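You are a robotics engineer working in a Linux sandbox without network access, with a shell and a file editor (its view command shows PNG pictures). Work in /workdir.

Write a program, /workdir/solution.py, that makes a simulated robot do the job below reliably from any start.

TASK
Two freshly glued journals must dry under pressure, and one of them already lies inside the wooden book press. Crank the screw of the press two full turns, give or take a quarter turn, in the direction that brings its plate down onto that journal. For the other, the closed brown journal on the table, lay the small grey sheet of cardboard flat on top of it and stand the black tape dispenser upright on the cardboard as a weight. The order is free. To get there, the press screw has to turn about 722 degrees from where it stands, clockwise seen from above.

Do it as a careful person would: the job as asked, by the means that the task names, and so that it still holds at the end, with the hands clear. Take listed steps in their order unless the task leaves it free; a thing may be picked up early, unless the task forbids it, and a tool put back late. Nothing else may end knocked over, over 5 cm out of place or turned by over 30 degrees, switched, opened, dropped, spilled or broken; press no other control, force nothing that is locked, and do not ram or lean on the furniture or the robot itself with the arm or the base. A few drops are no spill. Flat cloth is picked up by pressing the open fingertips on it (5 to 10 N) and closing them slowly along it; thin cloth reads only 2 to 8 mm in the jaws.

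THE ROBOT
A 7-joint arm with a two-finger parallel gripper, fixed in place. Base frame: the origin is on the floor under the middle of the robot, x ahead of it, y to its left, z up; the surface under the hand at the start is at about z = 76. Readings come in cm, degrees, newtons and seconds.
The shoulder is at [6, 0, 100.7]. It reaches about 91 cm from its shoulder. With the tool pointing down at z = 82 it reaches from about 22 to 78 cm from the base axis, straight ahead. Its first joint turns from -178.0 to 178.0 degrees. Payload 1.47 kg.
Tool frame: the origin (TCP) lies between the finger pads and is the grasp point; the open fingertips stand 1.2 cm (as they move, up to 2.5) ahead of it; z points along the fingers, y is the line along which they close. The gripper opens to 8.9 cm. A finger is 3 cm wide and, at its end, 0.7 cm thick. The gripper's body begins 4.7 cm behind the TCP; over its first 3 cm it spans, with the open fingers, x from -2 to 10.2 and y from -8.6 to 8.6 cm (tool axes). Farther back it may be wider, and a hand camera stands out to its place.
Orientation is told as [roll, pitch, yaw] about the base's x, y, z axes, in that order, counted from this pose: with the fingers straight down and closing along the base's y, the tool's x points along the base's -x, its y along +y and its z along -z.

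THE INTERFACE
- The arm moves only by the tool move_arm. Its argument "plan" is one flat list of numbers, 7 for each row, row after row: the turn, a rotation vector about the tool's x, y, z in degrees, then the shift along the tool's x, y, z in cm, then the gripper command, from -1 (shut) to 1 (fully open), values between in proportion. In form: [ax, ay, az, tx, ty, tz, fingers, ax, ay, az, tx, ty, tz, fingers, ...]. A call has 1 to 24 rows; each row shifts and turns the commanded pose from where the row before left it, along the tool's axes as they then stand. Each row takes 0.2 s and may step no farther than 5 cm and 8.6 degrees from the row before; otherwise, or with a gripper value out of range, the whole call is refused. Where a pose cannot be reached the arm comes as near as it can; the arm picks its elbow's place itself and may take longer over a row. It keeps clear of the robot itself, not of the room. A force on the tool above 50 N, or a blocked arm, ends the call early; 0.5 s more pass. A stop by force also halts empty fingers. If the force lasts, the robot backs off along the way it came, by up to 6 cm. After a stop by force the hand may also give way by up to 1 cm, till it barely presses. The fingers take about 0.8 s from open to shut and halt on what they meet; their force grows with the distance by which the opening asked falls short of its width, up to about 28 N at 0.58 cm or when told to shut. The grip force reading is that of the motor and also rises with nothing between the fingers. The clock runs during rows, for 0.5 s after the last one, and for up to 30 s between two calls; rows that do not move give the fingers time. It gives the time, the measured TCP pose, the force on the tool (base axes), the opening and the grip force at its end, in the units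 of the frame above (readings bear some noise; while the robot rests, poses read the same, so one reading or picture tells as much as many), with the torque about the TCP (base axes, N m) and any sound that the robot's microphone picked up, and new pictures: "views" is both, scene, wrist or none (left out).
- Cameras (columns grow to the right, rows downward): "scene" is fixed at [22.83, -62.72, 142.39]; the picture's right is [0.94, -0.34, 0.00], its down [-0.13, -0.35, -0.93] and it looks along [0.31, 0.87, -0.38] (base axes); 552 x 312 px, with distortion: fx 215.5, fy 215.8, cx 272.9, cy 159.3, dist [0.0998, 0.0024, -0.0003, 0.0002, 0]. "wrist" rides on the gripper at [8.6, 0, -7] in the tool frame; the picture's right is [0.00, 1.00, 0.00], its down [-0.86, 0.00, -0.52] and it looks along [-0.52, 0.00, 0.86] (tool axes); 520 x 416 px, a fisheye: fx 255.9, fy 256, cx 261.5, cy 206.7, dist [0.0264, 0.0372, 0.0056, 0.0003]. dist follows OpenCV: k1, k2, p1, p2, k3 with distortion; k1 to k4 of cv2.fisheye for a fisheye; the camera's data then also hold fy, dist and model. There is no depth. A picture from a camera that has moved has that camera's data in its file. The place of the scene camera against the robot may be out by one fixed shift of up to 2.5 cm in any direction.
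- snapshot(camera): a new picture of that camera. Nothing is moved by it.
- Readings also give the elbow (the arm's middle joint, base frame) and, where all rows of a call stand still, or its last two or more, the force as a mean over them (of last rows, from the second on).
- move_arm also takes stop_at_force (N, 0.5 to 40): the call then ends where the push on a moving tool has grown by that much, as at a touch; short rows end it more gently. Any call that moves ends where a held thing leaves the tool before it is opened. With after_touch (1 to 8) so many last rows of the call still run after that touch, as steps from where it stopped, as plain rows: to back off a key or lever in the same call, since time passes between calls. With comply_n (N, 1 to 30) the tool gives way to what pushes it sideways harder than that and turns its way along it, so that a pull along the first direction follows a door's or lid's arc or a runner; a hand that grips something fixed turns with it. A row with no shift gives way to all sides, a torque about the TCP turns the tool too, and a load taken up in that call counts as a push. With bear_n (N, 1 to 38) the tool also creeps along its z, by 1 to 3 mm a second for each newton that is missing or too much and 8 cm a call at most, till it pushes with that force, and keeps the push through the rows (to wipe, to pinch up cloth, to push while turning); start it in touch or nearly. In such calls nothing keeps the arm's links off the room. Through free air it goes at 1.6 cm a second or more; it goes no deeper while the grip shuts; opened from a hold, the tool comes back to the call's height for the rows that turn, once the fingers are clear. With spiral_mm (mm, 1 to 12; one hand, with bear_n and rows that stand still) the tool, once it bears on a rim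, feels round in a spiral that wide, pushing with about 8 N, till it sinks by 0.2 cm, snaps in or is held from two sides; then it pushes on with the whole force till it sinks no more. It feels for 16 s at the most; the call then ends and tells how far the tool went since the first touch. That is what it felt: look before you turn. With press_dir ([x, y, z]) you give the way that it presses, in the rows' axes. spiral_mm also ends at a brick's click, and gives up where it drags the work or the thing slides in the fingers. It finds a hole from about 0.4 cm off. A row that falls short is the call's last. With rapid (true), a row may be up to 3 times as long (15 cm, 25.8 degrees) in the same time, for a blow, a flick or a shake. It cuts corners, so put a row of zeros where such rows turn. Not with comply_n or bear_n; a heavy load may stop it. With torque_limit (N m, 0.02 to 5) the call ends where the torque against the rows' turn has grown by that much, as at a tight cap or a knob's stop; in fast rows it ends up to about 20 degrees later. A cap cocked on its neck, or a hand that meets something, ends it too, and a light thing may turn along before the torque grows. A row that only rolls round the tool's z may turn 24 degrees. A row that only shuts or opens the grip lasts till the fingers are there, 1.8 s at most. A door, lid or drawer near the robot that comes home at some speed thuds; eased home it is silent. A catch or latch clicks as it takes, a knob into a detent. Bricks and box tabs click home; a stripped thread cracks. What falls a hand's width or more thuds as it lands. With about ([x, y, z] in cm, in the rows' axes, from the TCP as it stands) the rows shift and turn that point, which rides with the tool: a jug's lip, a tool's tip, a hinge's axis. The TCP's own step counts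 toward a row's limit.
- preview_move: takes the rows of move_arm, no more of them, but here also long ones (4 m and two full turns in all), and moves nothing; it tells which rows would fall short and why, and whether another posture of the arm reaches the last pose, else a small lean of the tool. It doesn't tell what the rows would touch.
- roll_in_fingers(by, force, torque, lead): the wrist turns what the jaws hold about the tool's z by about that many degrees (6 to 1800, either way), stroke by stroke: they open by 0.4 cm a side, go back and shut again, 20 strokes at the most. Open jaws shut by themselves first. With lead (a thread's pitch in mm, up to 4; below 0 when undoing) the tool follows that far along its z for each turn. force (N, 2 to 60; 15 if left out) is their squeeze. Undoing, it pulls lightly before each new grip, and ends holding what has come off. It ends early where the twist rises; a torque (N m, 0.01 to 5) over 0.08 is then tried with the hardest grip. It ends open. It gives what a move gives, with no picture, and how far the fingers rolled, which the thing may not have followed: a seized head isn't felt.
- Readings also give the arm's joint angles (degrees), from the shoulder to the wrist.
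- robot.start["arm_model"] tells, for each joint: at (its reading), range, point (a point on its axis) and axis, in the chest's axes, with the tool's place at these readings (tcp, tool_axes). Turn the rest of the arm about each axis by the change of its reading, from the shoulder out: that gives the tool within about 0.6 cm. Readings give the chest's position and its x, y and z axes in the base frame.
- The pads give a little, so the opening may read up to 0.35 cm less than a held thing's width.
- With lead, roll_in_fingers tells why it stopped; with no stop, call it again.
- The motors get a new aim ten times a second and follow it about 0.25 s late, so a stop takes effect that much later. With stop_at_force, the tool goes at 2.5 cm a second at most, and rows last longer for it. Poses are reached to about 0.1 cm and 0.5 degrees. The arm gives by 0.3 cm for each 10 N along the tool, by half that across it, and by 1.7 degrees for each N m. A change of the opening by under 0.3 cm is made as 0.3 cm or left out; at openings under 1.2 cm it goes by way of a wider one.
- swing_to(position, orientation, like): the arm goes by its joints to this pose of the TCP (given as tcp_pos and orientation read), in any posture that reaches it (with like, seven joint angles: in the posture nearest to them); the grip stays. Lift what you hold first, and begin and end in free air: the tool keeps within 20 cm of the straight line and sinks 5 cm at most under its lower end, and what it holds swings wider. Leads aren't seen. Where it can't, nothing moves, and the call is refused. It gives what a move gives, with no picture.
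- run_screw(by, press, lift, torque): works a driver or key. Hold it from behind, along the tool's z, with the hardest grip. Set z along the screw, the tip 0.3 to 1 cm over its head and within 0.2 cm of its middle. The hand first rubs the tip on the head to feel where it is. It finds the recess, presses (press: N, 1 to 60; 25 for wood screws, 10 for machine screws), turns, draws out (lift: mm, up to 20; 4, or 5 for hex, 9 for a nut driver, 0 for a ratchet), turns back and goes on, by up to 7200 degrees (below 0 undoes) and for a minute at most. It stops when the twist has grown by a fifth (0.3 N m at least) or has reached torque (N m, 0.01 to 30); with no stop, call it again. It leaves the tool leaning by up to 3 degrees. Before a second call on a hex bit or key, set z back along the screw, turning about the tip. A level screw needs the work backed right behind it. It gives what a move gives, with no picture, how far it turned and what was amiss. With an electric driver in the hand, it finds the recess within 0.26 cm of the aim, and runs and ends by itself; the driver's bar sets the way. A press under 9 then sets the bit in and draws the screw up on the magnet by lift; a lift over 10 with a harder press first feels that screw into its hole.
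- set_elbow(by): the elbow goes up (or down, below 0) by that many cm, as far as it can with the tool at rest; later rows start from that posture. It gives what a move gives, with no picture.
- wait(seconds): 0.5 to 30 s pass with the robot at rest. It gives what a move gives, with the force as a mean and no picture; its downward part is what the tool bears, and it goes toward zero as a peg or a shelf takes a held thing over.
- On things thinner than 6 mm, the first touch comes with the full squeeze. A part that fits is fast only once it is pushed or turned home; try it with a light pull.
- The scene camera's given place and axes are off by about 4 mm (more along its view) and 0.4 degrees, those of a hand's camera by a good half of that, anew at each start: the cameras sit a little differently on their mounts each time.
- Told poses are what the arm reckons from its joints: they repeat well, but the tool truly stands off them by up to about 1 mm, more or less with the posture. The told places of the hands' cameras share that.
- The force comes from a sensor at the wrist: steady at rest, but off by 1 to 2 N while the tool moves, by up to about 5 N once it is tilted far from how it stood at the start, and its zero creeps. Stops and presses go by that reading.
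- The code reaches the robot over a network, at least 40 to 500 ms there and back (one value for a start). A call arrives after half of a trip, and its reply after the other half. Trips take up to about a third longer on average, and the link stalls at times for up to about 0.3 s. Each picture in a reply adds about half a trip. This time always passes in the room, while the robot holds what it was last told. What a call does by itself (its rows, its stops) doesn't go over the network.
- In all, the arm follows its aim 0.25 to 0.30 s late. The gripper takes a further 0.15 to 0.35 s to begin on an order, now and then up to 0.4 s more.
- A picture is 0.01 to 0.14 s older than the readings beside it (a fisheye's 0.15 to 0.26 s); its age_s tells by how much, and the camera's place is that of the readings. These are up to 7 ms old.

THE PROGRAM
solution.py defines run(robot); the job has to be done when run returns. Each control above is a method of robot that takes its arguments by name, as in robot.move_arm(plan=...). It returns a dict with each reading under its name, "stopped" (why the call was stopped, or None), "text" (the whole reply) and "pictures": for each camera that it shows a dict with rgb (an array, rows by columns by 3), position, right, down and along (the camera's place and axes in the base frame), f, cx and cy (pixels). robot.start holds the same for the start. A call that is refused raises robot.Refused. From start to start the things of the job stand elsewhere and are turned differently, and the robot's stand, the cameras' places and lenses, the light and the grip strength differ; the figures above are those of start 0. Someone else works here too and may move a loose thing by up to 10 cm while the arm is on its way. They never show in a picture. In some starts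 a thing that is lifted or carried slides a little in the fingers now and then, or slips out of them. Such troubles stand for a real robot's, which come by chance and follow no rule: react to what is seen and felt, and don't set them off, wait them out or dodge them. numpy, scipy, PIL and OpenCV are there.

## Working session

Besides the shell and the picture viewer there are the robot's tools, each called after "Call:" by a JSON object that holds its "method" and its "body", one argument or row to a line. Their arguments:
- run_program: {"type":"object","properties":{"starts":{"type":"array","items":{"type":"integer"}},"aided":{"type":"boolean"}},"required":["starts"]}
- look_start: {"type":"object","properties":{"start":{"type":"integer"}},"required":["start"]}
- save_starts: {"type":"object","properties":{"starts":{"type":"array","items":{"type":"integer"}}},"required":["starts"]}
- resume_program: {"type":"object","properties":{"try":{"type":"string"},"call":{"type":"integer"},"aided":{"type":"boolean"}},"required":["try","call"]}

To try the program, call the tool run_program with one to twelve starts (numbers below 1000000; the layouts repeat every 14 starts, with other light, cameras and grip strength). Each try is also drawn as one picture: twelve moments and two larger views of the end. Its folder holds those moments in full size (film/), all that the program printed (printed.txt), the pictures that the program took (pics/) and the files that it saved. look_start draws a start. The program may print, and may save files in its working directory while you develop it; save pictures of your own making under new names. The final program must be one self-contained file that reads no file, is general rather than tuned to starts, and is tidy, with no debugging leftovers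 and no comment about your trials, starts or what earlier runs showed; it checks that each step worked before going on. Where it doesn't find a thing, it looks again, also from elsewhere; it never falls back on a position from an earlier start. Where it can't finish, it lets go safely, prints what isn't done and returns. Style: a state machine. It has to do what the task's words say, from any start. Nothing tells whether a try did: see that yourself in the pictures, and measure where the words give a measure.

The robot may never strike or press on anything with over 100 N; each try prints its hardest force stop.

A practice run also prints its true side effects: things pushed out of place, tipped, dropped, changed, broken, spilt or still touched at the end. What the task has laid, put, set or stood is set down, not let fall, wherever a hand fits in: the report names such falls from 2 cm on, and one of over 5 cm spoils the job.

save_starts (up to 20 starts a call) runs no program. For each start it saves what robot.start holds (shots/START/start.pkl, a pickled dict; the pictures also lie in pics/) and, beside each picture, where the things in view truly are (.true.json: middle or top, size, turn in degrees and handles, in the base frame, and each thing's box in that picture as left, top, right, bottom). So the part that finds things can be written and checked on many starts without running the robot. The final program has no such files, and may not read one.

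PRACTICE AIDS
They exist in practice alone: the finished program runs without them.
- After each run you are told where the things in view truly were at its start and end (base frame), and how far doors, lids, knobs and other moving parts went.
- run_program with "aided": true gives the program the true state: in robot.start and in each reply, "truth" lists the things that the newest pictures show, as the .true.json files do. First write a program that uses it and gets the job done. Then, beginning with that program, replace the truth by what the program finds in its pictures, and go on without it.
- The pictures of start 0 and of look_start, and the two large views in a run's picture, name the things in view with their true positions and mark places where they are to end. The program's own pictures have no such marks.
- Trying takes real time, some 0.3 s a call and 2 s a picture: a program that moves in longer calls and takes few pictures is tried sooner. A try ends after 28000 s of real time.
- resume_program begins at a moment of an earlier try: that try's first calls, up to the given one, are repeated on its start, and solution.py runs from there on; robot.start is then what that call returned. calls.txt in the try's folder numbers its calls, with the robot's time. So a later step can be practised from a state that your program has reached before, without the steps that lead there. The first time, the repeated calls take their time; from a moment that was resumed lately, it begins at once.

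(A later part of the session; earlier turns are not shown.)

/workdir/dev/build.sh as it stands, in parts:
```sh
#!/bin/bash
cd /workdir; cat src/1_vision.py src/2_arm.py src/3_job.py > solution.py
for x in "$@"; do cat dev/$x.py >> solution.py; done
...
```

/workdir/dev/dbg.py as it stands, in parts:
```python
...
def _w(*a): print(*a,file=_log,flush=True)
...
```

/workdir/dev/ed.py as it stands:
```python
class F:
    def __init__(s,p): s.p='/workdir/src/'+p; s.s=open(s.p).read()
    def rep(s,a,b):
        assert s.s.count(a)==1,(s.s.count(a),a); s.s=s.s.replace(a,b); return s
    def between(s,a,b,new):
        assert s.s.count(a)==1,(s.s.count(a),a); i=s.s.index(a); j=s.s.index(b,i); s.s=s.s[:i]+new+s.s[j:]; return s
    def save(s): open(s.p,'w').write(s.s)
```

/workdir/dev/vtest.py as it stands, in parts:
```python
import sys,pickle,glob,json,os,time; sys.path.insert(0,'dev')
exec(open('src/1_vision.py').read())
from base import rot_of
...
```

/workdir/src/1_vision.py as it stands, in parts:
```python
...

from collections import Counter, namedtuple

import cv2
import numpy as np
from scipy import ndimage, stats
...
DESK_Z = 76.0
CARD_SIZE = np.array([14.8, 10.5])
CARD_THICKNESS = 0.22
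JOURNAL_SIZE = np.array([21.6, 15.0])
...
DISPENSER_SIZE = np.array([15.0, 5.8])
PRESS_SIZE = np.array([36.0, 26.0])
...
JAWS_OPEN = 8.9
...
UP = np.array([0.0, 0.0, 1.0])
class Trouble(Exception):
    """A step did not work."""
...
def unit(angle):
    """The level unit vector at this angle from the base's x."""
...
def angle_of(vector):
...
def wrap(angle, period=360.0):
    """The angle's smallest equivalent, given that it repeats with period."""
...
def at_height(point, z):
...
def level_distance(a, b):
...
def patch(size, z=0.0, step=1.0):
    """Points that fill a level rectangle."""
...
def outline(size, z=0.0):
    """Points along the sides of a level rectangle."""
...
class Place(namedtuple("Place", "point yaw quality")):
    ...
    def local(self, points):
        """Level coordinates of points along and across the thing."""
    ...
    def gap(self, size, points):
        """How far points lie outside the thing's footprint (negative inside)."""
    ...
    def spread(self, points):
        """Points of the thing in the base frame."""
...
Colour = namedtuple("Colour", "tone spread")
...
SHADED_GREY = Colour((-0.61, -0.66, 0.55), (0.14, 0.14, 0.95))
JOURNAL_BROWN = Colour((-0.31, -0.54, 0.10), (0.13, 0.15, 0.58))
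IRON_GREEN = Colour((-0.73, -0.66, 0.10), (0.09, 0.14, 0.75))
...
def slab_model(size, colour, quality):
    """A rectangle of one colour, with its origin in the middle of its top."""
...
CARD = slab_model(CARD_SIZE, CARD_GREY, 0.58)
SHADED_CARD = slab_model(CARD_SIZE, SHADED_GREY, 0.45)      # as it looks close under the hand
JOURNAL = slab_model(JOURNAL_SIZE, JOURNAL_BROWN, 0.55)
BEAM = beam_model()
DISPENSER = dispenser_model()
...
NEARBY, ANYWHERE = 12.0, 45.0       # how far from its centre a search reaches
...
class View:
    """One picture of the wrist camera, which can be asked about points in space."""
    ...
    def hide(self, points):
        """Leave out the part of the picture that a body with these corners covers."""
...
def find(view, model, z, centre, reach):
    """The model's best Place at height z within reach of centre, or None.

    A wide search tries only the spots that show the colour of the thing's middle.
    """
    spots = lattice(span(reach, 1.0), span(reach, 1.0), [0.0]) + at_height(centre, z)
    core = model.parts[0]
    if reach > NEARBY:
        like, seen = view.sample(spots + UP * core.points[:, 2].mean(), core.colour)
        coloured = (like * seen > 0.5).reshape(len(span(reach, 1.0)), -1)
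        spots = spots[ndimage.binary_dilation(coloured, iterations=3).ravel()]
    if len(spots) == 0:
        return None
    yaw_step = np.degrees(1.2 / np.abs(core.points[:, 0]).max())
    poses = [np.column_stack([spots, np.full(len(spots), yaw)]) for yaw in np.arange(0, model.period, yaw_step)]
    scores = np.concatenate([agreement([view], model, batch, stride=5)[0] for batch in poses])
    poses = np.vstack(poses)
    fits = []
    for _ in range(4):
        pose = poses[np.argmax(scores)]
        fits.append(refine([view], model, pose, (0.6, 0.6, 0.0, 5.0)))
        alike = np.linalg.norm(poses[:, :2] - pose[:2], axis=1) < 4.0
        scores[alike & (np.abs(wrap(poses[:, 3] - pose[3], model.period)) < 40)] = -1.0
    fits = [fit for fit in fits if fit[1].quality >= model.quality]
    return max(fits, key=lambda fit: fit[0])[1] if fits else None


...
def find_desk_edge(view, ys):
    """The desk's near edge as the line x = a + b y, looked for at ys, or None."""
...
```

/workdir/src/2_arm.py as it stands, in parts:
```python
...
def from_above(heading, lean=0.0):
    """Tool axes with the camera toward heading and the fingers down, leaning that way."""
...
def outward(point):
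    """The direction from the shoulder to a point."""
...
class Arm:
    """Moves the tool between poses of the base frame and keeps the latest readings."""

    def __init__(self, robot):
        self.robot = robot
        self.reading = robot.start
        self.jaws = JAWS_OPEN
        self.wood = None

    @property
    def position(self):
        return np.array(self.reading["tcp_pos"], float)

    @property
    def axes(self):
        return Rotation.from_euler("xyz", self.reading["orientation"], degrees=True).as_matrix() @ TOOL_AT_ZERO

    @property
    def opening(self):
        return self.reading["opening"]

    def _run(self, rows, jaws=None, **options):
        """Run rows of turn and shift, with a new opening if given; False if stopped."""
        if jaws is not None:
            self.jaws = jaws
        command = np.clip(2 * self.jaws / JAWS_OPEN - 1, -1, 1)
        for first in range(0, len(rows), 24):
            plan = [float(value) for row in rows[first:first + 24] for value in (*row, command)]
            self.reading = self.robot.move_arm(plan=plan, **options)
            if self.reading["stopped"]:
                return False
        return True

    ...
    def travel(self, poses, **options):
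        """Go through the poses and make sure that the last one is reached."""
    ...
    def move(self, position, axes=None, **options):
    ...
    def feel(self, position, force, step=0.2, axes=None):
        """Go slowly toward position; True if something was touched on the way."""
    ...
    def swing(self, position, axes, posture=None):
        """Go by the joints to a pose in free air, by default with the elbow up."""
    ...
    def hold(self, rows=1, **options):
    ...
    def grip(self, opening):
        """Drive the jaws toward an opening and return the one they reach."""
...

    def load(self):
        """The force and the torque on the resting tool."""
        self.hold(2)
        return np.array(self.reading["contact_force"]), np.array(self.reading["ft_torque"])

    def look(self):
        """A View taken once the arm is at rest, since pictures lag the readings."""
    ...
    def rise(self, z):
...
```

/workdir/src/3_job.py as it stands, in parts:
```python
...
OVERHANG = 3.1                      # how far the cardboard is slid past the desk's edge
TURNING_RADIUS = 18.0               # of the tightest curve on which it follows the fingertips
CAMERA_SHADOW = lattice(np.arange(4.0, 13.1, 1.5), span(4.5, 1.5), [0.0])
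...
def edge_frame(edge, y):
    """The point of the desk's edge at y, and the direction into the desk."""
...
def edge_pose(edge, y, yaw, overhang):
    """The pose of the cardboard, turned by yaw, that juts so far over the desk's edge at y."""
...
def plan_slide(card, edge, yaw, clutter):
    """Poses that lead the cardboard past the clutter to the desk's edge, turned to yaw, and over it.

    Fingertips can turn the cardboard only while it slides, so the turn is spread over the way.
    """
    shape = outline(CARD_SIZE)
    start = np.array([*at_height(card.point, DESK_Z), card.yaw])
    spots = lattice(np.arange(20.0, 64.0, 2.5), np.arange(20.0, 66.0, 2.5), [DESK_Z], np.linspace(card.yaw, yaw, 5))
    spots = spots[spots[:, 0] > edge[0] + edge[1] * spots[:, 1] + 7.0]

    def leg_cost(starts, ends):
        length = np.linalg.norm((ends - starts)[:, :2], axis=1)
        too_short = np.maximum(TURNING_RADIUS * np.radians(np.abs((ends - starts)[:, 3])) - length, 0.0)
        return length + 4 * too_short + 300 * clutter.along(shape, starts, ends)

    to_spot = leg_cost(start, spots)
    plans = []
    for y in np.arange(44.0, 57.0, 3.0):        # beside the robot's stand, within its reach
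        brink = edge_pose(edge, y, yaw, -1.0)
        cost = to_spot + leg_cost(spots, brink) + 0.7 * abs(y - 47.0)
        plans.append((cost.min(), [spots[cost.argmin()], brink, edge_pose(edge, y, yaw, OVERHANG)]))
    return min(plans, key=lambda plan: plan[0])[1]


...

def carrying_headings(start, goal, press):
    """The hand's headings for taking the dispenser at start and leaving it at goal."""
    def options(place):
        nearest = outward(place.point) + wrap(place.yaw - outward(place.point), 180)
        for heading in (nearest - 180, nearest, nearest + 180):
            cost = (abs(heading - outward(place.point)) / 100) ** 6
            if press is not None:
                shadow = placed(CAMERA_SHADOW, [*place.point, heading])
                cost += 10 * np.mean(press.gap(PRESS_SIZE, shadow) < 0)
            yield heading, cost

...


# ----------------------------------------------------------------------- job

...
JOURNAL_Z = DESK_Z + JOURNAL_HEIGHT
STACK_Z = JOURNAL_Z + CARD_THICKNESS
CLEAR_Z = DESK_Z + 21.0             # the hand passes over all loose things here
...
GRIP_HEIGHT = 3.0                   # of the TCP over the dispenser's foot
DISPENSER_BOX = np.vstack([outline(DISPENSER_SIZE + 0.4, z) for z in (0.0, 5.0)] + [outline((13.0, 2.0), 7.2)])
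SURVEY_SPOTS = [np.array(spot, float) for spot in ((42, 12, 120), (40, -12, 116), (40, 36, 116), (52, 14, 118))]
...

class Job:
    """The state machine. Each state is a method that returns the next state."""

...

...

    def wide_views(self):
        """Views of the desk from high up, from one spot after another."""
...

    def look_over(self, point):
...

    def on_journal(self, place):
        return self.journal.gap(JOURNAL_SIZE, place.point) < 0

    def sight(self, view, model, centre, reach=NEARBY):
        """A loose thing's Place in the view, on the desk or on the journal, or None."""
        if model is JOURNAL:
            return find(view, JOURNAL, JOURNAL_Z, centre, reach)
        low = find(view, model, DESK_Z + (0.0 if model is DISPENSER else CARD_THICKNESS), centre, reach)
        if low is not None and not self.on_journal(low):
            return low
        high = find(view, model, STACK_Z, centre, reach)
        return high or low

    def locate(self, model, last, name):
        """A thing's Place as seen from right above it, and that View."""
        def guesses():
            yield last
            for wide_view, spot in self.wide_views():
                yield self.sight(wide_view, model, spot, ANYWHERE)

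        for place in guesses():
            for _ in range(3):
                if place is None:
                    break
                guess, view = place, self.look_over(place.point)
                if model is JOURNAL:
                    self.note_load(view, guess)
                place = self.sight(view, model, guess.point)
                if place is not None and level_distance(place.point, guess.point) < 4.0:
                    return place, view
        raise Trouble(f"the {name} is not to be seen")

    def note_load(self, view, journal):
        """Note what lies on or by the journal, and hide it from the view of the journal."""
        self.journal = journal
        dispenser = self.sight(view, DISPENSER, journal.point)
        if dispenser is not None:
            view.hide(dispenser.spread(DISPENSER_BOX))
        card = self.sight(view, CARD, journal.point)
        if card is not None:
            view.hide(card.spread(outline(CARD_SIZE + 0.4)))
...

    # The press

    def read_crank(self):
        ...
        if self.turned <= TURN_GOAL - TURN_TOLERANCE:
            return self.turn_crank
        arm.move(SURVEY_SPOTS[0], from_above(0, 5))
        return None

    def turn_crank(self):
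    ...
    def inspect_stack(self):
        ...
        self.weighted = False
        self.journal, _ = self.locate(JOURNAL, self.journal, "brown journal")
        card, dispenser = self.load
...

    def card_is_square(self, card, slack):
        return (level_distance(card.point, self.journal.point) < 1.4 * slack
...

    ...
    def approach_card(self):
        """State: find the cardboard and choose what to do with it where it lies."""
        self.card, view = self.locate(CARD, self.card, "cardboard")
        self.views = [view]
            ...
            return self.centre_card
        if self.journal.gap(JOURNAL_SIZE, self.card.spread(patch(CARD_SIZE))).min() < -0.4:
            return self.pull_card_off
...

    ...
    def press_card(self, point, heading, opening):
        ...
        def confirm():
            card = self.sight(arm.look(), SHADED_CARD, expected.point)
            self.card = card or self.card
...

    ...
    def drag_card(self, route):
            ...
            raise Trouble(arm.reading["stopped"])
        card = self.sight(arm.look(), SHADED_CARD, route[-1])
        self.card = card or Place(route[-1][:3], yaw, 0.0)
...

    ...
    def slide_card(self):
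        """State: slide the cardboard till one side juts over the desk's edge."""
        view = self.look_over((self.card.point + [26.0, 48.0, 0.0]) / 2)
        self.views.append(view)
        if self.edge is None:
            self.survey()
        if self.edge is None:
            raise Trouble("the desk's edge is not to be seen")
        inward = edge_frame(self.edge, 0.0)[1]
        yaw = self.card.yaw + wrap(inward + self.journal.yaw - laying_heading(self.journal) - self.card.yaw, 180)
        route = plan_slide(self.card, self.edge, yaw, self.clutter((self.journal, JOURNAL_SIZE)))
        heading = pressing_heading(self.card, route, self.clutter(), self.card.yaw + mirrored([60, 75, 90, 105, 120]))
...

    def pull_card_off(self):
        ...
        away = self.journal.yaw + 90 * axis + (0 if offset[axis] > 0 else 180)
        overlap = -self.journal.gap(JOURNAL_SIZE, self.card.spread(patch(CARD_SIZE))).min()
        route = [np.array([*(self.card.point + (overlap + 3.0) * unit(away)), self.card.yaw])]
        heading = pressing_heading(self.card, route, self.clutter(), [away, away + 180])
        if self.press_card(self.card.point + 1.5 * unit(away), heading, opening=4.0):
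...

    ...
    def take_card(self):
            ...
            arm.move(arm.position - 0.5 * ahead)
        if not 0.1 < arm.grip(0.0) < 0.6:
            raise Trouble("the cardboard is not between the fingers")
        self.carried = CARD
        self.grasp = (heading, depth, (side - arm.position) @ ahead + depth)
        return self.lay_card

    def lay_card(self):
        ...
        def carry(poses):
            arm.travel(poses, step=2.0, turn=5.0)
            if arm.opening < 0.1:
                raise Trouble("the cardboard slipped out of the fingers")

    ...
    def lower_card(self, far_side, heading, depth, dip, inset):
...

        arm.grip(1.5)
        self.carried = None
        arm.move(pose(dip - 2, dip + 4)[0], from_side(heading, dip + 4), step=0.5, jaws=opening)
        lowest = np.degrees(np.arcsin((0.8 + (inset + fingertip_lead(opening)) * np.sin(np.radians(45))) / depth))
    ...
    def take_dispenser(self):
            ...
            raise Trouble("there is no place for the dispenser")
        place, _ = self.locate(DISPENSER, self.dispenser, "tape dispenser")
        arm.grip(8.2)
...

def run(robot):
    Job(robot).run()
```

```bash
cd /workdir && cp -r src src_bak1 && cat > /tmp/e1.py <<'E'
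import sys; sys.path.insert(0,'/workdir/dev')
from ed import F
F('1_vision.py').rep('''from collections import Counter, namedtuple
''','''from collections import Counter, namedtuple
from enum import Enum, auto
from itertools import product
''').rep('''JOURNAL_BROWN = Colour''','''ANY_GREY = Colour((-0.61, -0.66, 0.30), (0.17, 0.18, 1.8))
JOURNAL_BROWN = Colour''').rep('''JOURNAL = slab_model(''','''COVERED_CARD = slab_model(CARD_SIZE, ANY_GREY, 0.45)        # as it looks round the dispenser
JOURNAL = slab_model(''').rep('''    A wide search tries only the spots that show the colour of the thing's middle.''','''    A wide search tries only the spots near the colour of the thing's middle.''').rep('''        spots = spots[ndimage.binary_dilation(coloured, iterations=3).ravel()]
''','''        half_width = int(np.ceil(core.points[:, 1].max()))
        spots = spots[ndimage.binary_dilation(coloured, iterations=half_width + 2).ravel()]
''').save()

F('2_arm.py').rep('''        self.jaws = JAWS_OPEN
        self.wood = None
''','''        self.jaws = JAWS_OPEN       # the opening last asked for
        self.held = None            # the width of the thing that was taken up
        self.wood = None            # the desk's tone in the wrist camera
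''').rep('''    def _run(self''','''    @property
    def holding(self):
        return self.held is not None and self.opening > 0.6 * self.held

    def _run(self''').rep('''    def load(self):''','''    def take(self, thinnest, thickest):
        """Shut the jaws; True if they hold something of such a width."""
        width = self.grip(0.0)
        self.held = width if thinnest < width < thickest else None
        return self.holding

    def release(self, opening):
        self.held = None
        self.grip(opening)

    def load(self):''').save()

f=F('3_job.py')
f.between('def carrying_headings(','# ----------------------------------------------------------------------- job','''def carrying_route(start, goal, journal, press):
    """Places that lead the dispenser from start to goal, each with the hand's heading as its yaw.

    It passes the journal's edge end first: should it slip there, it does not tip over.
    """
    places = [start, goal]
    offset = max((np.abs(journal.local(place.point)) / JOURNAL_SIZE for place in places), key=np.max)
    if offset.max() > 0.5:
        across = journal.yaw + 90 * np.argmax(offset)
        places = [start, start._replace(yaw=across), goal._replace(yaw=across), goal]

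    def options(place):
        nearest = outward(place.point) + wrap(place.yaw - outward(place.point), 180)
        return [place._replace(yaw=nearest + turn) for turn in (-180, 0, 180)]

    def cost(route):
        total = np.sum(np.abs(np.diff([place.yaw for place in route]))) / 90
        for place in route:
            total += (abs(place.yaw - outward(place.point)) / 110) ** 6
            if press is not None:
                total += 10 * np.mean(press.gap(PRESS_SIZE, place.spread(CAMERA_SHADOW)) < 0)
        return total

    return min(product(*map(options, places)), key=cost)


''')
f.between('class Job:','    def wide_views(self):','''class State(Enum):
    SURVEY = auto()
    READ_CRANK = auto()
    TURN_CRANK = auto()
    INSPECT_STACK = auto()
    APPROACH_CARD = auto()
    SLIDE_CARD = auto()
    PULL_CARD_OFF = auto()
    CENTRE_CARD = auto()
    TAKE_CARD = auto()
    LAY_CARD = auto()
    TAKE_DISPENSER = auto()
    SET_DISPENSER = auto()
    RECOVER = auto()
    FINISH = auto()


PRESS_STATES = (State.SURVEY, State.READ_CRANK, State.TURN_CRANK)
MAX_VISITS = {State.INSPECT_STACK: 24, State.APPROACH_CARD: 16, State.RECOVER: 20}
DEFAULT_MAX_VISITS = 8


class Job:
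    """The state machine. Each state has a method of its name that returns the next state."""

    def __init__(self, robot):
        self.robot = robot
        self.arm = Arm(robot)
        self.edge = self.press = self.crank = None
        self.journal = self.card = self.dispenser = None
        self.by_journal = (None, None)      # the cardboard and the dispenser, if last seen there
        self.views = []                     # of the desk round the cardboard
        self.parking = None                 # where the dispenser stood on the desk
        self.destination = None             # where the dispenser is to go
        self.grasp = None                   # how the thing in the jaws lies in them
        self.turned = 0.0
        self.pressed = self.weighted = False
        self.resume = State.READ_CRANK      # where the work is taken up after trouble

    def run(self):
        state, visits = State.SURVEY, Counter()
        while state is not State.FINISH:
            at_press = state in PRESS_STATES
            if state is not State.RECOVER:
                self.resume = State.READ_CRANK if at_press else State.INSPECT_STACK
            visits[state] += 1
            if visits[state] > MAX_VISITS.get(state, DEFAULT_MAX_VISITS):
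                state = State.INSPECT_STACK if at_press else State.FINISH
                continue
            try:
                state = getattr(self, state.name.lower())()
            except (Trouble, self.robot.Refused) as trouble:
                print(f"{state.name}: {trouble}")
                state = State.RECOVER
        self.finish()

    def recover(self):
        """State: get clear after a step that did not work."""
        self.withdraw()
        return self.resume

    def finish(self):
        """State: get clear and tell how the job stands."""
        try:
            self.withdraw()
        except (Trouble, self.robot.Refused) as trouble:
            print(f"The hand did not get back to its resting place: {trouble}")
        if not self.pressed:
            print(f"Not done: two turns of the press screw (it went about {self.turned:.0f} degrees).")
        if not self.weighted:
            print("Not done: the cardboard on the brown journal with the tape dispenser on it.")
        if self.pressed and self.weighted:
            print(f"Done: the screw went {self.turned:.0f} degrees, and the brown journal is weighted.")

    def withdraw(self):
        """Set down whatever is held, let go and bring the hand up into free air."""
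        arm = self.arm
        if arm.holding:
            arm.feel(arm.position - 8.0 * UP, force=3.0)
        if abs(arm.axes[2, 1]) > 0.5:       # one finger is over the other
            arm.release(3.0)
            arm.move(arm.position - 4.0 * arm.axes[:, 2], step=0.6)
        else:
            arm.release(max(arm.jaws, 8.0))
        near_press = self.press is not None and level_distance(arm.position, self.press.point) < 16.0
        arm.rise(DESK_Z + 42.0 if near_press else CLEAR_Z + 3.0)
        arm.swing(SURVEY_SPOTS[0], from_above(0, 5))
        arm.grip(JAWS_OPEN)

    # Looking

    def survey(self):
        """State: get a first idea of the desk and the loose things."""
        self.arm.swing(SURVEY_SPOTS[0], from_above(0, 5))
        for view, spot in self.wide_views():
            self.edge = self.edge or find_desk_edge(view, np.arange(25.0, 70.0))
            self.journal = self.journal or find(view, JOURNAL, JOURNAL_Z, spot, ANYWHERE)
            self.card = self.card or self.sight_card(view, spot, ANYWHERE)
            self.dispenser = self.dispenser or self.sight_dispenser(view, spot, ANYWHERE)
            if self.edge and self.journal and self.card and self.dispenser:
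                break
        return State.READ_CRANK

''')
f.between('    def on_journal(self, place):','    # The press\n','''    def on_journal(self, place):
        return self.journal is not None and self.journal.gap(JOURNAL_SIZE, place.point) < 0

    def overlap(self, place, size):
        """How far a thing reaches over the journal (below zero if it is clear of it)."""
        return -self.journal.gap(JOURNAL_SIZE, place.spread(patch(size))).min()

    def sight(self, view, model, z, centre, reach):
        """A loose thing's Place in the view, on the desk (at z) or on the journal, or None."""
        low = find(view, model, z, centre, reach)
        if low is not None and not self.on_journal(low):
            return low
        return find(view, model, STACK_Z, centre, reach) or low

    def sight_card(self, view, centre, reach=NEARBY, model=CARD):
        return self.sight(view, model, DESK_Z + CARD_THICKNESS, centre, reach)

    def sight_dispenser(self, view, centre, reach=NEARBY):
        return self.sight(view, DISPENSER, DESK_Z, centre, reach)

    def sight_journal(self, view, centre, reach=NEARBY):
        """The journal's Place or None. What lies on or by it is noted and left out of the view."""
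        dispenser = self.sight_dispenser(view, centre, reach)
        if dispenser is not None:
            view.hide(dispenser.spread(DISPENSER_BOX))
        if self.journal and dispenser and self.overlap(dispenser, DISPENSER_SIZE) > 0.5:
            card = find(view, COVERED_CARD, STACK_Z, self.journal.point, 5.0)
        else:
            card = self.sight_card(view, centre, reach)
        if card is not None:
            view.hide(card.spread(outline(CARD_SIZE + 0.4)))
        journal = find(view, JOURNAL, JOURNAL_Z, centre, reach)
        self.journal, self.by_journal = journal or self.journal, (card, dispenser)
        return journal

    def locate(self, sight, last, name):
        """A thing's Place as seen from right above it, and that View."""
        def guesses():
            yield last
            for wide_view, spot in self.wide_views():
                yield sight(wide_view, spot, ANYWHERE)

        for place in guesses():
            for _ in range(3):
                if place is None:
                    break
                guess, view = place, self.look_over(place.point)
                place = sight(view, guess.point)
                if place is not None and level_distance(place.point, guess.point) < 4.0:
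                    return place, view
        raise Trouble(f"the {name} is not to be seen")

''')
f.rep('''            return self.turn_crank
        arm.move(SURVEY_SPOTS[0], from_above(0, 5))
        return None
''','''            return State.TURN_CRANK
        arm.move(SURVEY_SPOTS[0], from_above(0, 5))
        return State.INSPECT_STACK
''')
f.between('''        self.journal, _ = self.locate(JOURNAL''','''    def card_is_square''','''        self.locate(self.sight_journal, self.journal, "brown journal")
        card, dispenser = self.by_journal
        self.card, self.dispenser = card or self.card, dispenser or self.dispenser
        loaded = dispenser is not None and self.overlap(dispenser, DISPENSER_SIZE) > 0.5
        if card is not None and self.card_is_square(card, slack=2.0 if loaded else 1.0):
            self.weighted = loaded and np.all(np.abs(card.local(dispenser.point)) < (2.6, 1.8))
            self.destination = card
            return State.FINISH if self.weighted else State.TAKE_DISPENSER
        self.destination = self.parking
        return State.TAKE_DISPENSER if loaded else State.APPROACH_CARD

''')
f.rep('self.card, view = self.locate(CARD,','self.card, view = self.locate(self.sight_card,')
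f.rep('''        card, view = self.locate(CARD,''','''        card, view = self.locate(self.sight_card,''')
f.rep('''if self.journal.gap(JOURNAL_SIZE, self.card.spread(patch(CARD_SIZE))).min() < -0.4:''','''if self.overlap(self.card, CARD_SIZE) > 0.4:''')
f.rep('self.sight(arm.look(), SHADED_CARD, expected.point)','self.sight_card(arm.look(), expected.point, model=SHADED_CARD)')
f.rep('self.sight(arm.look(), SHADED_CARD, route[-1])','self.sight_card(arm.look(), route[-1], model=SHADED_CARD)')
f.between('''        view = self.look_over((self.card.point + [26.0''','''        inward = edge_frame(self.edge, 0.0)''','''        if self.edge is None:
            self.survey()
        if self.edge is None:
            raise Trouble("the desk's edge is not to be seen")
        brink = edge_pose(self.edge, np.median(EDGE_SPOTS), self.card.yaw, 0.0)
        self.views.append(self.look_over((self.card.point + brink[:3]) / 2))
''')
f.rep('''    for y in np.arange(44.0, 57.0, 3.0):        # beside the robot's stand, within its reach
''','''    for rank, y in enumerate(EDGE_SPOTS):
''').rep('0.7 * abs(y - 47.0)','1.5 * rank').rep('np.median(EDGE_SPOTS)','EDGE_SPOTS[0]')
f.rep('''TURNING_RADIUS = 18.0 ''','''EDGE_SPOTS = (47, 44, 50, 53, 56)   # y at which the hand gets in beside the robot's stand, best first
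TURNING_RADIUS = 18.0 ''')
f.rep('''        overlap = -self.journal.gap(JOURNAL_SIZE, self.card.spread(patch(CARD_SIZE))).min()
        route = [np.array([*(self.card.point + (overlap + 3.0) * unit(away)), self.card.yaw])]
''','''        distance = self.overlap(self.card, CARD_SIZE) + 3.0
        route = [np.array([*(self.card.point + distance * unit(away)), self.card.yaw])]
''')
f.rep('''        if not 0.1 < arm.grip(0.0) < 0.6:
            raise Trouble("the cardboard is not between the fingers")
        self.carried = CARD
''','''        if not arm.take(0.1, 0.6):
            raise Trouble("the cardboard is not between the fingers")
''').rep('if arm.opening < 0.1:','if not arm.holding:').rep('''        arm.grip(1.5)
        self.carried = None
''','''        arm.release(1.5)
''')
f.between('''        place, _ = self.locate(DISPENSER''','''def run(robot):''','''        place, _ = self.locate(self.sight_dispenser, self.dispenser, "tape dispenser")
        arm.grip(8.2)
        for _ in range(4):
            aim = carrying_route(place, self.destination, self.journal, self.press)[0]
            hover = aim.point + 11.0 * UP
            midway = (angle_of(arm.axes[:, 0]) + aim.yaw) / 2
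            arm.travel([((arm.position + hover) / 2, from_above(midway)), (hover, from_above(aim.yaw))])
            place = self.sight_dispenser(arm.look(), aim.point)
            if place is None:
                return State.TAKE_DISPENSER
            if level_distance(place.point, aim.point) < 1.5 and abs(wrap(place.yaw - aim.yaw, 180)) < 6:
                break
        self.dispenser = place
        if self.overlap(place, DISPENSER_SIZE) < 0:
            self.parking = place
        axes = from_above(aim.yaw)
        arm.move(at_height(place.point, arm.position[2] - 1.0), axes)
        if arm.feel(place.point + GRIP_HEIGHT * UP, force=5.0, step=0.5):
            if arm.position[2] > place.point[2] + GRIP_HEIGHT + 1.5:
                raise Trouble("the fingers met something over the dispenser")
            arm.move(arm.position + 0.8 * UP)
        empty = arm.load()
        if not arm.take(4.6, 6.6):
            raise Trouble("the dispenser is not squarely between the fingers")
        height = arm.position[2] - place.point[2]
        arm.move(arm.position + 1.0 * UP, step=0.3)
        force, torque = np.subtract(arm.load(), empty)
        if force[2] > -2.5:
            raise Trouble("the dispenser did not come up")
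        if abs(100 * (torque @ axes[:, 1]) / force[2]) > 3.0:
            raise Trouble("the dispenser is not held at its middle")
        self.grasp = (route, height)
        return State.SET_DISPENSER

    def set_dispenser(self):
        """State: carry the dispenser low to its destination and stand it there."""
        arm = self.arm
        route, height = self.grasp
        arm.travel([(at_height(place.point, STACK_Z + height + 1.5), from_above(place.yaw)) for place in route],
                   step=2.0, turn=7.5)
        if not arm.holding:
            raise Trouble("the dispenser slipped out of the fingers")
        if not arm.feel(at_height(route[-1].point, DESK_Z + height - 1.0), force=5.0, step=0.15):
            raise Trouble("the dispenser found nothing to stand on")
        if arm.holding:
            arm.hold(6, bear_n=4.0)
        arm.release(8.2)
        self.dispenser = route[-1]
        arm.move(arm.position + 7.0 * UP, step=1.5)
        return State.INSPECT_STACK


''')
f.rep('''            aim = carrying_route(place, self.destination, self.journal, self.press)[0]
''','''            route = carrying_route(place, self.destination, self.journal, self.press)
            aim = route[0]
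''')
import re
f.s=re.sub(r'return self\.(read_crank|inspect_stack|approach_card|slide_card|pull_card_off|centre_card|take_card|lay_card|take_dispenser|set_dispenser)\b',lambda m:'return State.'+m.group(1).upper(),f.s)
f.save()
E
python3 /tmp/e1.py && cat >> dev/dbg.py <<'E'
_load=Arm.load
def _l(self):
    r=_load(self); _w('     load',r[0].tolist(),r[1].tolist(),'ty',round(float(r[1]@self.axes[:,1]),3),'heading',round(angle_of(self.axes[:,0]))); return r
Arm.load=_l
E
dev/build.sh dbg && python3 -m pyflakes solution.py; python3 dev/vtest.py | tail -18
```

```text
BAD disp disp 008_start13 [-0.47 -1.5  -0.54  0.81 76.  ]
BAD card hover 008_start23 [-2.53 -4.1   0.38  0.92 76.2 ]
BAD disp disp 008_start3 [-0.67 -1.43 -1.19  0.76 76.  ]
26.877284288406372
beam press       [-0.58 -0.07  0.28] [-0.12  0.07  0.5 ] [-0.23 -0.18  0.42] [0.75 0.83 0.87] [94.1 94.1 94.1]
beam top         [-0.21  0.24  0.35] [-0.2  -0.05  0.28] [-0.83 -0.18  0.42] [0.66 0.73 0.77] [94.1 94.1 94.1]
card board       [-0.35  0.16  0.38] [-0.03  0.15  0.87] [-0.72  0.21  0.5 ] [0.92 0.99 1.  ] [76.2 76.2 76.2]
card hover       [-0.3   0.15  0.4 ] [-0.1  -0.02  0.4 ] [-0.66 -0.04  0.31] [0.86 0.97 1.  ] [76.2 76.2 76.2]
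card survey      [-0.28  0.11  0.55] [-0.35 -0.06  0.8 ] [-0.72  0.05  0.5 ] [0.88 0.91 0.97] [76.2 76.2 76.2]
crank            [-0.21  0.24  0.35] [-0.2  -0.05  0.28] [-0.5   0.38  0.74] [0.59 0.69 0.73] [ 99.75 100.17 101.  ]
disp dhover      [-0.07  0.1   0.85] [-0.22 -0.01  0.18] [-0.41  1.17  1.98] [0.72 0.76 0.91] [76. 76. 76.]
disp disp        [-1.15 -0.56  0.82] [-0.15  0.15  0.7 ] [-0.01  0.3   0.84] [0.85 0.9  0.96] [76. 76. 76.]
disp survey      [-0.2   0.39  0.73] [0.03 0.16 0.53] [-1.38 -0.52  1.55] [0.61 0.64 0.84] [76. 76. 76.]
edge edge        [-0.8 -0.6 -0.3] [0.   0.   0.01]
edge survey      [-0.6  -0.13  0.1 ] [-0.    0.    0.01]
journal journal  [-0.27  0.14  0.26] [-0.68 -0.04  0.75] [-0.89  0.    0.43] [0.87 0.93 0.98] [78.2 78.2 78.2]
journal survey   [-0.08  0.23  0.6 ] [-0.2   0.08  0.68] [-0.29  0.    0.43] [0.85 0.9  0.93] [78.2 78.2 78.2]
python3.13: No module named pyflakes
```

Call:
{"method": "run_program", "body": {
  "starts": [0,1,2,3,4,5,6],
  "aided": true
}}

```text
start 0: the program ran to its end; ended at 273 s after 116 calls; force stops 0; side effects: none; picture: runs/011_start0/film.png
truly, at the start (base frame, cm): press screw middle [74.9, 0.8, 98.9], turned to 1278.0 degrees (shut 0.0, open 2925.0); grey board middle [50.4, 28.7, 76.1], turned -87.0 degrees; sewn journal middle [29.3, 23.3, 76.9], turned -89.0 degrees; tape dispenser middle [39.9, 3.4, 79.6], turned -106.0 degrees; brown journal front board middle [29.3, 23.2, 78.1], turned to -0.0 degrees (shut 0.0, open 175.0)
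truly, at the end (base frame, cm): press screw middle [73.9, 0.8, 97.4], turned to 1956.6 degrees (shut 0.0, open 2925.0); grey board middle [29.0, 22.3, 78.3], turned -89.0 degrees; sewn journal middle [29.3, 23.3, 76.9], turned -89.0 degrees; tape dispenser middle [28.5, 22.3, 82.0], turned -179.0 degrees
truly, parts that move: press screw turns from 0 (shut) to 2925 (open) degrees: 1278 at the start, 1278 to 1956.6 on the way, 1956.6 at the end; brown journal front board turns from 0 (shut) to 175 (open) degrees: -0 at the start, -0 to -0 on the way, -0 at the end; press platen slides from 0 (shut) to 65 (open) mm: 28.4 at the start, 28.4 to 43.5 on the way, 43.5 at the end; fifth signature turns from 0 (shut) to 175 (open) degrees: -0 at the start, -0 to -0 on the way, -0 at the end; fourth signature turns from 0 (shut) to 175 (open) degrees: -0 at the start, -0 to -0 on the way, -0 at the end; second signature turns from 0 (shut) to 175 (open) degrees: -0 at the start, -0 to -0 on the way, -0 at the end; third signature turns from 0 (shut) to 175 (open) degrees: -0 at the start, -0 to -0 on the way, -0 at the end
Done: the screw went 679 degrees, and the brown journal is weighted.

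start 1: the program ran to its end; ended at 253 s after 105 calls; force stops 0; side effects: none; picture: runs/011_start1/film.png
truly, at the start (base frame, cm): press screw middle [79.9, 0.8, 98.9], turned to 1278.0 degrees (shut 0.0, open 2925.0); grey board middle [57.6, 38.0, 76.1], turned -89.0 degrees; sewn journal middle [43.3, 6.5, 76.9], turned -86.0 degrees; tape dispenser middle [48.2, -13.2, 79.6], turned 65.0 degrees
truly, at the end (base frame, cm): press screw middle [78.9, 0.8, 97.4], turned to 1955.5 degrees (shut 0.0, open 2925.0); grey board middle [43.5, 5.9, 78.3], turned -85.0 degrees; sewn journal middle [43.3, 6.5, 76.9], turned -86.0 degrees; tape dispenser middle [43.1, 5.8, 82.0], turned -175.0 degrees; brown journal front board middle [43.3, 6.4, 78.1], turned to -0.0 degrees (shut 0.0, open 175.0)
truly, parts that move: press screw turns from 0 (shut) to 2925 (open) degrees: 1278 at the start, 1278 to 1955.5 on the way, 1955.5 at the end; brown journal front board turns from 0 (shut) to 175 (open) degrees: -0 at the start, -0 to -0 on the way, -0 at the end; press platen slides from 0 (shut) to 65 (open) mm: 28.4 at the start, 28.4 to 43.5 on the way, 43.5 at the end; fifth signature turns from 0 (shut) to 175 (open) degrees: -0 at the start, -0 to -0 on the way, -0 at the end; fourth signature turns from 0 (shut) to 175 (open) degrees: -0 at the start, -0 to -0 on the way, -0 at the end; third signature turns from 0 (shut) to 175 (open) degrees: -0 at the start, -0 to -0 on the way, -0 at the end; second signature turns from 0 (shut) to 175 (open) degrees: -0 at the start, -0 to -0 on the way, -0 at the end
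Done: the screw went 678 degrees, and the brown journal is weighted.

start 2: the program ran to its end; ended at 277 s after 116 calls; force stops 0; side effects: none; picture: runs/011_start2/film.png
truly, at the start (base frame, cm): press screw middle [74.9, 0.8, 98.9], turned to 1278.0 degrees (shut 0.0, open 2925.0); grey board middle [51.7, 28.6, 76.1], turned -138.0 degrees; sewn journal middle [43.0, 9.0, 76.9], turned -90.0 degrees; tape dispenser middle [30.1, -7.9, 79.6], turned -149.0 degrees; brown journal front board middle [43.0, 8.9, 78.1], turned to -0.0 degrees (shut 0.0, open 175.0)
truly, at the end (base frame, cm): press screw middle [73.9, 0.7, 97.4], turned to 1953.1 degrees (shut 0.0, open 2925.0); grey board middle [42.9, 7.7, 78.3], turned 90.0 degrees; sewn journal middle [43.0, 9.1, 76.9], turned -90.0 degrees; tape dispenser middle [42.8, 7.9, 82.0], turned -180.0 degrees; brown journal front board middle [43.0, 9.0, 78.1], turned to -0.0 degrees (shut 0.0, open 175.0)
truly, parts that move: press screw turns from 0 (shut) to 2925 (open) degrees: 1278 at the start, 1277.7 to 1953.1 on the way, 1953.1 at the end; brown journal front board turns from 0 (shut) to 175 (open) degrees: -0 at the start, -0 to -0 on the way, -0 at the end; press platen slides from 0 (shut) to 65 (open) mm: 28.4 at the start, 28.4 to 43.4 on the way, 43.4 at the end; fifth signature turns from 0 (shut) to 175 (open) degrees: -0 at the start, -0 to -0 on the way, -0 at the end; fourth signature turns from 0 (shut) to 175 (open) degrees: -0 at the start, -0 to -0 on the way, -0 at the end; second signature turns from 0 (shut) to 175 (open) degrees: -0 at the start, -0 to -0 on the way, -0 at the end; third signature turns from 0 (shut) to 175 (open) degrees: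 -0 at the start, -0 to -0 on the way, -0 at the end
Done: the screw went 676 degrees, and the brown journal is weighted.

start 3: the program ran to its end; ended at 291 s after 127 calls; force stops 0; side effects: none; picture: runs/011_start3/film.png
truly, at the start (base frame, cm): press screw middle [74.9, -4.2, 98.9], turned to 1278.0 degrees (shut 0.0, open 2925.0); grey board middle [50.3, 28.8, 76.1], turned 78.0 degrees; sewn journal middle [45.6, 7.9, 76.9], turned -173.0 degrees; tape dispenser middle [30.6, -13.2, 79.6], turned 70.0 degrees
truly, at the end (base frame, cm): press screw middle [73.9, -4.2, 97.4], turned to 1956.5 degrees (shut 0.0, open 2925.0); grey board middle [46.1, 6.7, 78.3], turned 7.0 degrees; sewn journal middle [45.7, 7.9, 76.9], turned -173.0 degrees; tape dispenser middle [46.1, 6.2, 82.0], turned 96.0 degrees; brown journal front board middle [45.6, 7.9, 78.1], turned to -0.0 degrees (shut 0.0, open 175.0)
truly, parts that move: press screw turns from 0 (shut) to 2925 (open) degrees: 1278 at the start, 1278 to 1956.5 on the way, 1956.5 at the end; brown journal front board turns from 0 (shut) to 175 (open) degrees: -0 at the start, -0 to -0 on the way, -0 at the end; press platen slides from 0 (shut) to 65 (open) mm: 28.4 at the start, 28.4 to 43.5 on the way, 43.5 at the end; fifth signature turns from 0 (shut) to 175 (open) degrees: -0 at the start, -0 to -0 on the way, -0 at the end; fourth signature turns from 0 (shut) to 175 (open) degrees: -0 at the start, -0 to -0 on the way, -0 at the end; third signature turns from 0 (shut) to 175 (open) degrees: -0 at the start, -0 to -0 on the way, -0 at the end; second signature turns from 0 (shut) to 175 (open) degrees: -0 at the start, -0 to -0 on the way, -0 at the end
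SET_DISPENSER: stopped in row 4: the held thing left the tool; the commanded pose is now the measured one
Done: the screw went 678 degrees, and the brown journal is weighted.

start 4: the program ran to its end; ended at 301 s after 141 calls; force stops 0; side effects: none; picture: runs/011_start4/film.png
truly, at the start (base frame, cm): press screw middle [79.9, 0.8, 98.9], turned to 1278.0 degrees (shut 0.0, open 2925.0); grey board middle [61.3, 35.3, 76.1], turned 171.0 degrees; sewn journal middle [35.8, 12.9, 76.9], turned 93.0 degrees; tape dispenser middle [34.1, -8.9, 79.6], turned -174.0 degrees
truly, at the end (base frame, cm): press screw middle [78.9, 0.7, 97.4], turned to 1954.6 degrees (shut 0.0, open 2925.0); grey board middle [35.7, 12.4, 78.3], turned 93.0 degrees; sewn journal middle [35.8, 12.9, 76.9], turned 93.0 degrees; tape dispenser middle [35.3, 12.6, 82.0], turned -177.0 degrees; brown journal front board middle [35.8, 13.0, 78.1], turned to -0.0 degrees (shut 0.0, open 175.0)
truly, parts that move: press screw turns from 0 (shut) to 2925 (open) degrees: 1278 at the start, 1278 to 1954.6 on the way, 1954.6 at the end; brown journal front board turns from 0 (shut) to 175 (open) degrees: -0 at the start, -0 to -0 on the way, -0 at the end; press platen slides from 0 (shut) to 65 (open) mm: 28.4 at the start, 28.4 to 43.4 on the way, 43.4 at the end; fifth signature turns from 0 (shut) to 175 (open) degrees: -0 at the start, -0 to -0 on the way, -0 at the end; fourth signature turns from 0 (shut) to 175 (open) degrees: -0 at the start, -0 to -0 on the way, -0 at the end; second signature turns from 0 (shut) to 175 (open) degrees: -0 at the start, -0 to -0 on the way, -0 at the end; third signature turns from 0 (shut) to 175 (open) degrees: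 -0 at the start, -0 to -0 on the way, -0 at the end; cover spine turns from 90 (shut) to 0 (open) degrees: -0 at the start, -0 to -0 on the way, -0 at the end
SLIDE_CARD: stopped in row 2: the arm was blocked (hand on something outside); the commanded pose is now the measured one
RECOVER: stopped in row 3: the arm was blocked (arm near the robot's body); the commanded pose is now the measured one
Done: the screw went 677 degrees, and the brown journal is weighted.

start 5: the program ran to its end; ended at 325 s after 124 calls; force stops 0; side effects: none; picture: runs/011_start5/film.png
truly, at the start (base frame, cm): press screw middle [79.9, 0.8, 98.9], turned to 1278.0 degrees (shut 0.0, open 2925.0); grey board middle [55.9, 39.2, 76.1], turned -70.0 degrees; sewn journal middle [36.5, 7.2, 76.9], turned 92.0 degrees; tape dispenser middle [38.0, -14.2, 79.6], turned 4.0 degrees; brown journal front board middle [36.5, 7.3, 78.1], turned to -0.0 degrees (shut 0.0, open 175.0)
truly, at the end (base frame, cm): press screw middle [78.9, 0.8, 97.4], turned to 1956.7 degrees (shut 0.0, open 2925.0); grey board middle [36.3, 6.5, 78.3], turned -88.0 degrees; sewn journal middle [36.5, 7.2, 76.9], turned 92.0 degrees; tape dispenser middle [36.4, 6.5, 82.0], turned 2.0 degrees; brown journal front board middle [36.5, 7.3, 78.1], turned to -0.0 degrees (shut 0.0, open 175.0)
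truly, parts that move: press screw turns from 0 (shut) to 2925 (open) degrees: 1278 at the start, 1278 to 1956.7 on the way, 1956.7 at the end; brown journal front board turns from 0 (shut) to 175 (open) degrees: -0 at the start, -0 to -0 on the way, -0 at the end; press platen slides from 0 (shut) to 65 (open) mm: 28.4 at the start, 28.4 to 43.5 on the way, 43.5 at the end; fifth signature turns from 0 (shut) to 175 (open) degrees: -0 at the start, -0 to -0 on the way, -0 at the end; fourth signature turns from 0 (shut) to 175 (open) degrees: -0 at the start, -0 to -0 on the way, -0 at the end; third signature turns from 0 (shut) to 175 (open) degrees: -0 at the start, -0 to -0 on the way, -0 at the end; second signature turns from 0 (shut) to 175 (open) degrees: -0 at the start, -0 to -0 on the way, -0 at the end
SLIDE_CARD: stopped in row 1: the arm was blocked (hand on something outside); the commanded pose is now the measured one
Done: the screw went 679 degrees, and the brown journal is weighted.

start 6: the program ran to its end; ended at 289 s after 105 calls; force stops 0; side effects: none; picture: runs/011_start6/film.png
truly, at the start (base frame, cm): press screw middle [74.9, 0.8, 98.9], turned to 1278.0 degrees (shut 0.0, open 2925.0); grey board middle [50.5, 28.8, 76.1], turned 71.0 degrees; sewn journal middle [24.9, 8.7, 76.9], turned 177.0 degrees; tape dispenser middle [42.7, -0.3, 79.6], turned -108.0 degrees
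truly, at the end (base frame, cm): press screw middle [73.9, 0.7, 97.4], turned to 1954.3 degrees (shut 0.0, open 2925.0); grey board middle [24.6, 7.5, 78.3], turned -3.0 degrees; sewn journal middle [24.9, 8.7, 76.9], turned 177.0 degrees; tape dispenser middle [24.4, 7.1, 82.0], turned -93.0 degrees
truly, parts that move: press screw turns from 0 (shut) to 2925 (open) degrees: 1278 at the start, 1278 to 1954.3 on the way, 1954.3 at the end; press platen slides from 0 (shut) to 65 (open) mm: 28.4 at the start, 28.4 to 43.4 on the way, 43.4 at the end; fifth signature turns from 0 (shut) to 175 (open) degrees: -0 at the start, -0 to -0 on the way, -0 at the end; fourth signature turns from 0 (shut) to 175 (open) degrees: -0 at the start, -0 to -0 on the way, -0 at the end; second signature turns from 0 (shut) to 175 (open) degrees: -0 at the start, -0 to -0 on the way, -0 at the end; brown journal front board turns from 0 (shut) to 175 (open) degrees: -0 at the start, -0 to -0 on the way, -0 at the end; third signature turns from 0 (shut) to 175 (open) degrees: -0 at the start, -0 to -0 on the way, -0 at the end
Done: the screw went 677 degrees, and the brown journal is weighted.
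```

```bash
cd /workdir && for s in 4 5; do grep -B9 -A8 "blocked" runs/011_start$s/log.txt | cut -c1-230; echo; done; grep -h " load \[" runs/011_start*/log.txt | cut -c1-200
```

```text
63 slide_card/press_card/confirm/look t 159.8 [34.2, 46.0, 85.0] F [-0.3, 0.0, 0.3] op 8.88  
     find SHADED_CARD 76.2 12.0 ([34.4, 46.0], 87.0, 0.93)
64 slide_card/press_card/feel t 162.6 [34.2, 46.1, 80.4] F [-0.2, -0.1, 0.0] op 8.88  
65 slide_card/press_card/feel t 166.5 [34.2, 46.2, 77.5] F [-0.2, -0.3, 0.8] op 8.88 stopped in row 17: the force on the tool changed by as much as was asked; the commanded po 
66 slide_card/press_card/confirm/look t 167.3 [34.2, 46.2, 77.5] F [0.1, -0.1, 0.7] op 8.88  
     find SHADED_CARD 76.2 12.0 ([34.5, 46.0], 87.0, 0.77)
67 slide_card/drag_card t 168.9 [30.6, 47.3, 77.4] F [2.4, 0.8, 6.9] op 8.93   C([30.8, 46.6, 76.1], -180.0, 0, 76.0)
68 slide_card/drag_card/look t 169.7 [30.6, 47.2, 77.4] F [2.1, 0.6, 6.7] op 8.93  
     find SHADED_CARD 76.2 12.0 ([31.2, 46.8], 89.5, 0.63)
69 slide_card/drag_card t 170.8 [30.0, 47.2, 77.5] F [-0.4, 0.3, 0.5] op 8.88 stopped in row 2: the arm was blocked (hand on something outside); the commanded pose is n  C([29.7, 46.7, 76.1], 180.0, 0, 76.0)
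70 recover/withdraw/release/grip t 171.8 [30.0, 47.2, 77.5] F [-0.4, 0.4, 1.2] op 8.88  
71 recover/withdraw/rise/move t 172.9 [30.0, 47.2, 81.1] F [-0.6, 0.7, 0.5] op 8.88 stopped in row 3: the arm was blocked (arm near the robot's body); the commanded pose is n 
72 recover/withdraw/release/grip t 173.9 [30.0, 47.2, 80.8] F [-0.1, -0.1, 0.2] op 8.88  
73 recover/withdraw/rise/move t 175.9 [30.0, 47.1, 100.0] F [0.0, -0.1, 0.3] op 8.88  
74 recover/withdraw/swing t 179.1 [42.0, 12.0, 120.1] F [0.1, 0.1, 0.1] op 8.88  
75 recover/withdraw/grip t 180.1 [42.0, 12.0, 120.0] F [0.0, -0.1, 0.0] op 8.88  
76 inspect_stack/locate/look_over/look_down/move t 182.2 [30.2, 10.6, 99.0] F [0.3, -0.1, 0.4] op 8.88  
77 inspect_stack/locate/look_over/look_down/look t 183.0 [30.2, 10.7, 99.0] F [-0.2, 0.0, 0.1] op 8.88  
     find DISPENSER 76.0 12.0 None
     find DISPENSER 78.4 12.0 None

47 slide_card/press_card/confirm/look t 152.1 [56.0, 39.5, 85.0] F [0.0, -0.1, 0.1] op 8.85  
     find SHADED_CARD 76.2 12.0 ([56.3, 38.9], 200.0, 1.0)
48 slide_card/press_card/feel t 155.4 [56.1, 39.4, 80.4] F [-0.1, 0.0, 0.1] op 8.85  
49 slide_card/press_card/feel t 160.0 [56.1, 39.5, 77.5] F [-0.5, 0.0, 0.6] op 8.88 stopped in row 17: the force on the tool changed by as much as was asked; the commanded po 
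50 slide_card/press_card/confirm/look t 161.1 [56.1, 39.5, 77.5] F [-0.5, 0.2, 0.5] op 8.88  
     find SHADED_CARD 76.2 12.0 ([56.2, 38.9], 19.8, 0.97)
51 slide_card/drag_card t 166.5 [30.7, 47.2, 77.5] F [0.8, -0.1, 4.9] op 8.93   C([30.9, 47.0, 76.1], -1.0, 0, 76.0)
52 slide_card/drag_card/look t 167.7 [30.6, 47.2, 77.5] F [0.4, -0.3, 4.9] op 8.93  
     find SHADED_CARD 76.2 12.0 ([31.2, 47.2], 89.5, 0.75)
53 slide_card/drag_card t 169.1 [30.6, 47.2, 77.5] F [-0.2, 0.2, 1.4] op 8.88 stopped in row 1: the arm was blocked (hand on something outside); the commanded pose is n  C([30.8, 47.0, 76.1], -1.0, 0, 76.0)
54 recover/withdraw/release/grip t 170.4 [30.6, 47.2, 77.5] F [-0.8, 0.3, 1.7] op 8.88  
55 recover/withdraw/rise/move t 173.0 [30.6, 47.2, 99.9] F [0.0, -0.1, -0.2] op 8.85  
56 recover/withdraw/swing t 176.6 [42.0, 11.9, 120.0] F [-0.2, 0.1, 0.2] op 8.85  
57 recover/withdraw/grip t 177.9 [42.0, 12.0, 120.0] F [-0.2, 0.2, -0.1] op 8.85  
58 inspect_stack/locate/look_over/look_down/move t 180.3 [30.6, 5.9, 99.0] F [-0.1, -0.5, 0.0] op 8.85  
59 inspect_stack/locate/look_over/look_down/look t 181.5 [30.5, 5.8, 99.0] F [-0.5, -0.1, 0.0] op 8.85  
     find DISPENSER 76.0 12.0 None
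     find DISPENSER 78.4 12.0 None

     load [-0.1, -0.4, 0.1] [0.04, 0.02, 0.01] ty 0.033 heading 74
     load [-0.1, 0.2, -5.9] [-0.03, -0.01, -0.01] ty -0.026 heading 74
     load [-0.1, 0.2, 0.4] [-0.02, -0.02, 0.01] ty 0.01 heading -115
     load [-0.2, 0.3, -5.8] [-0.08, -0.01, 0.0] ty 0.068 heading -115
     load [0.4, -0.4, -0.1] [0.05, 0.06, 0.0] ty -0.025 heading 31
     load [-0.1, -0.1, -6.3] [0.01, -0.01, 0.0] ty 0.014 heading 31
     load [-0.4, -0.1, 0.0] [0.01, -0.06, -0.01] ty 0.032 heading 68
     load [0.0, -0.2, -6.1] [0.02, 0.01, -0.01] ty 0.015 heading 68
     load [-0.7, 0.1, 0.4] [-0.01, -0.09, 0.0] ty 0.036 heading 60
     load [-0.1, -0.2, -6.0] [0.06, -0.03, -0.01] ty 0.067 heading 60
     load [0.2, -0.2, 0.0] [0.04, 0.02, 0.01] ty -0.016 heading 6
     load [0.1, -0.1, -6.4] [0.02, -0.03, 0.0] ty 0.032 heading 6
     load [0.0, 0.1, 0.9] [-0.01, -0.02, 0.0] ty 0.019 heading 6
     load [-0.5, 0.1, -5.7] [-0.01, -0.12, -0.01] ty 0.118 heading 6
     load [0.0, 0.4, 0.1] [-0.07, -0.01, -0.01] ty -0.064 heading 73
     load [-0.1, 0.6, -6.1] [-0.09, -0.02, -0.01] ty -0.08 heading 73
```

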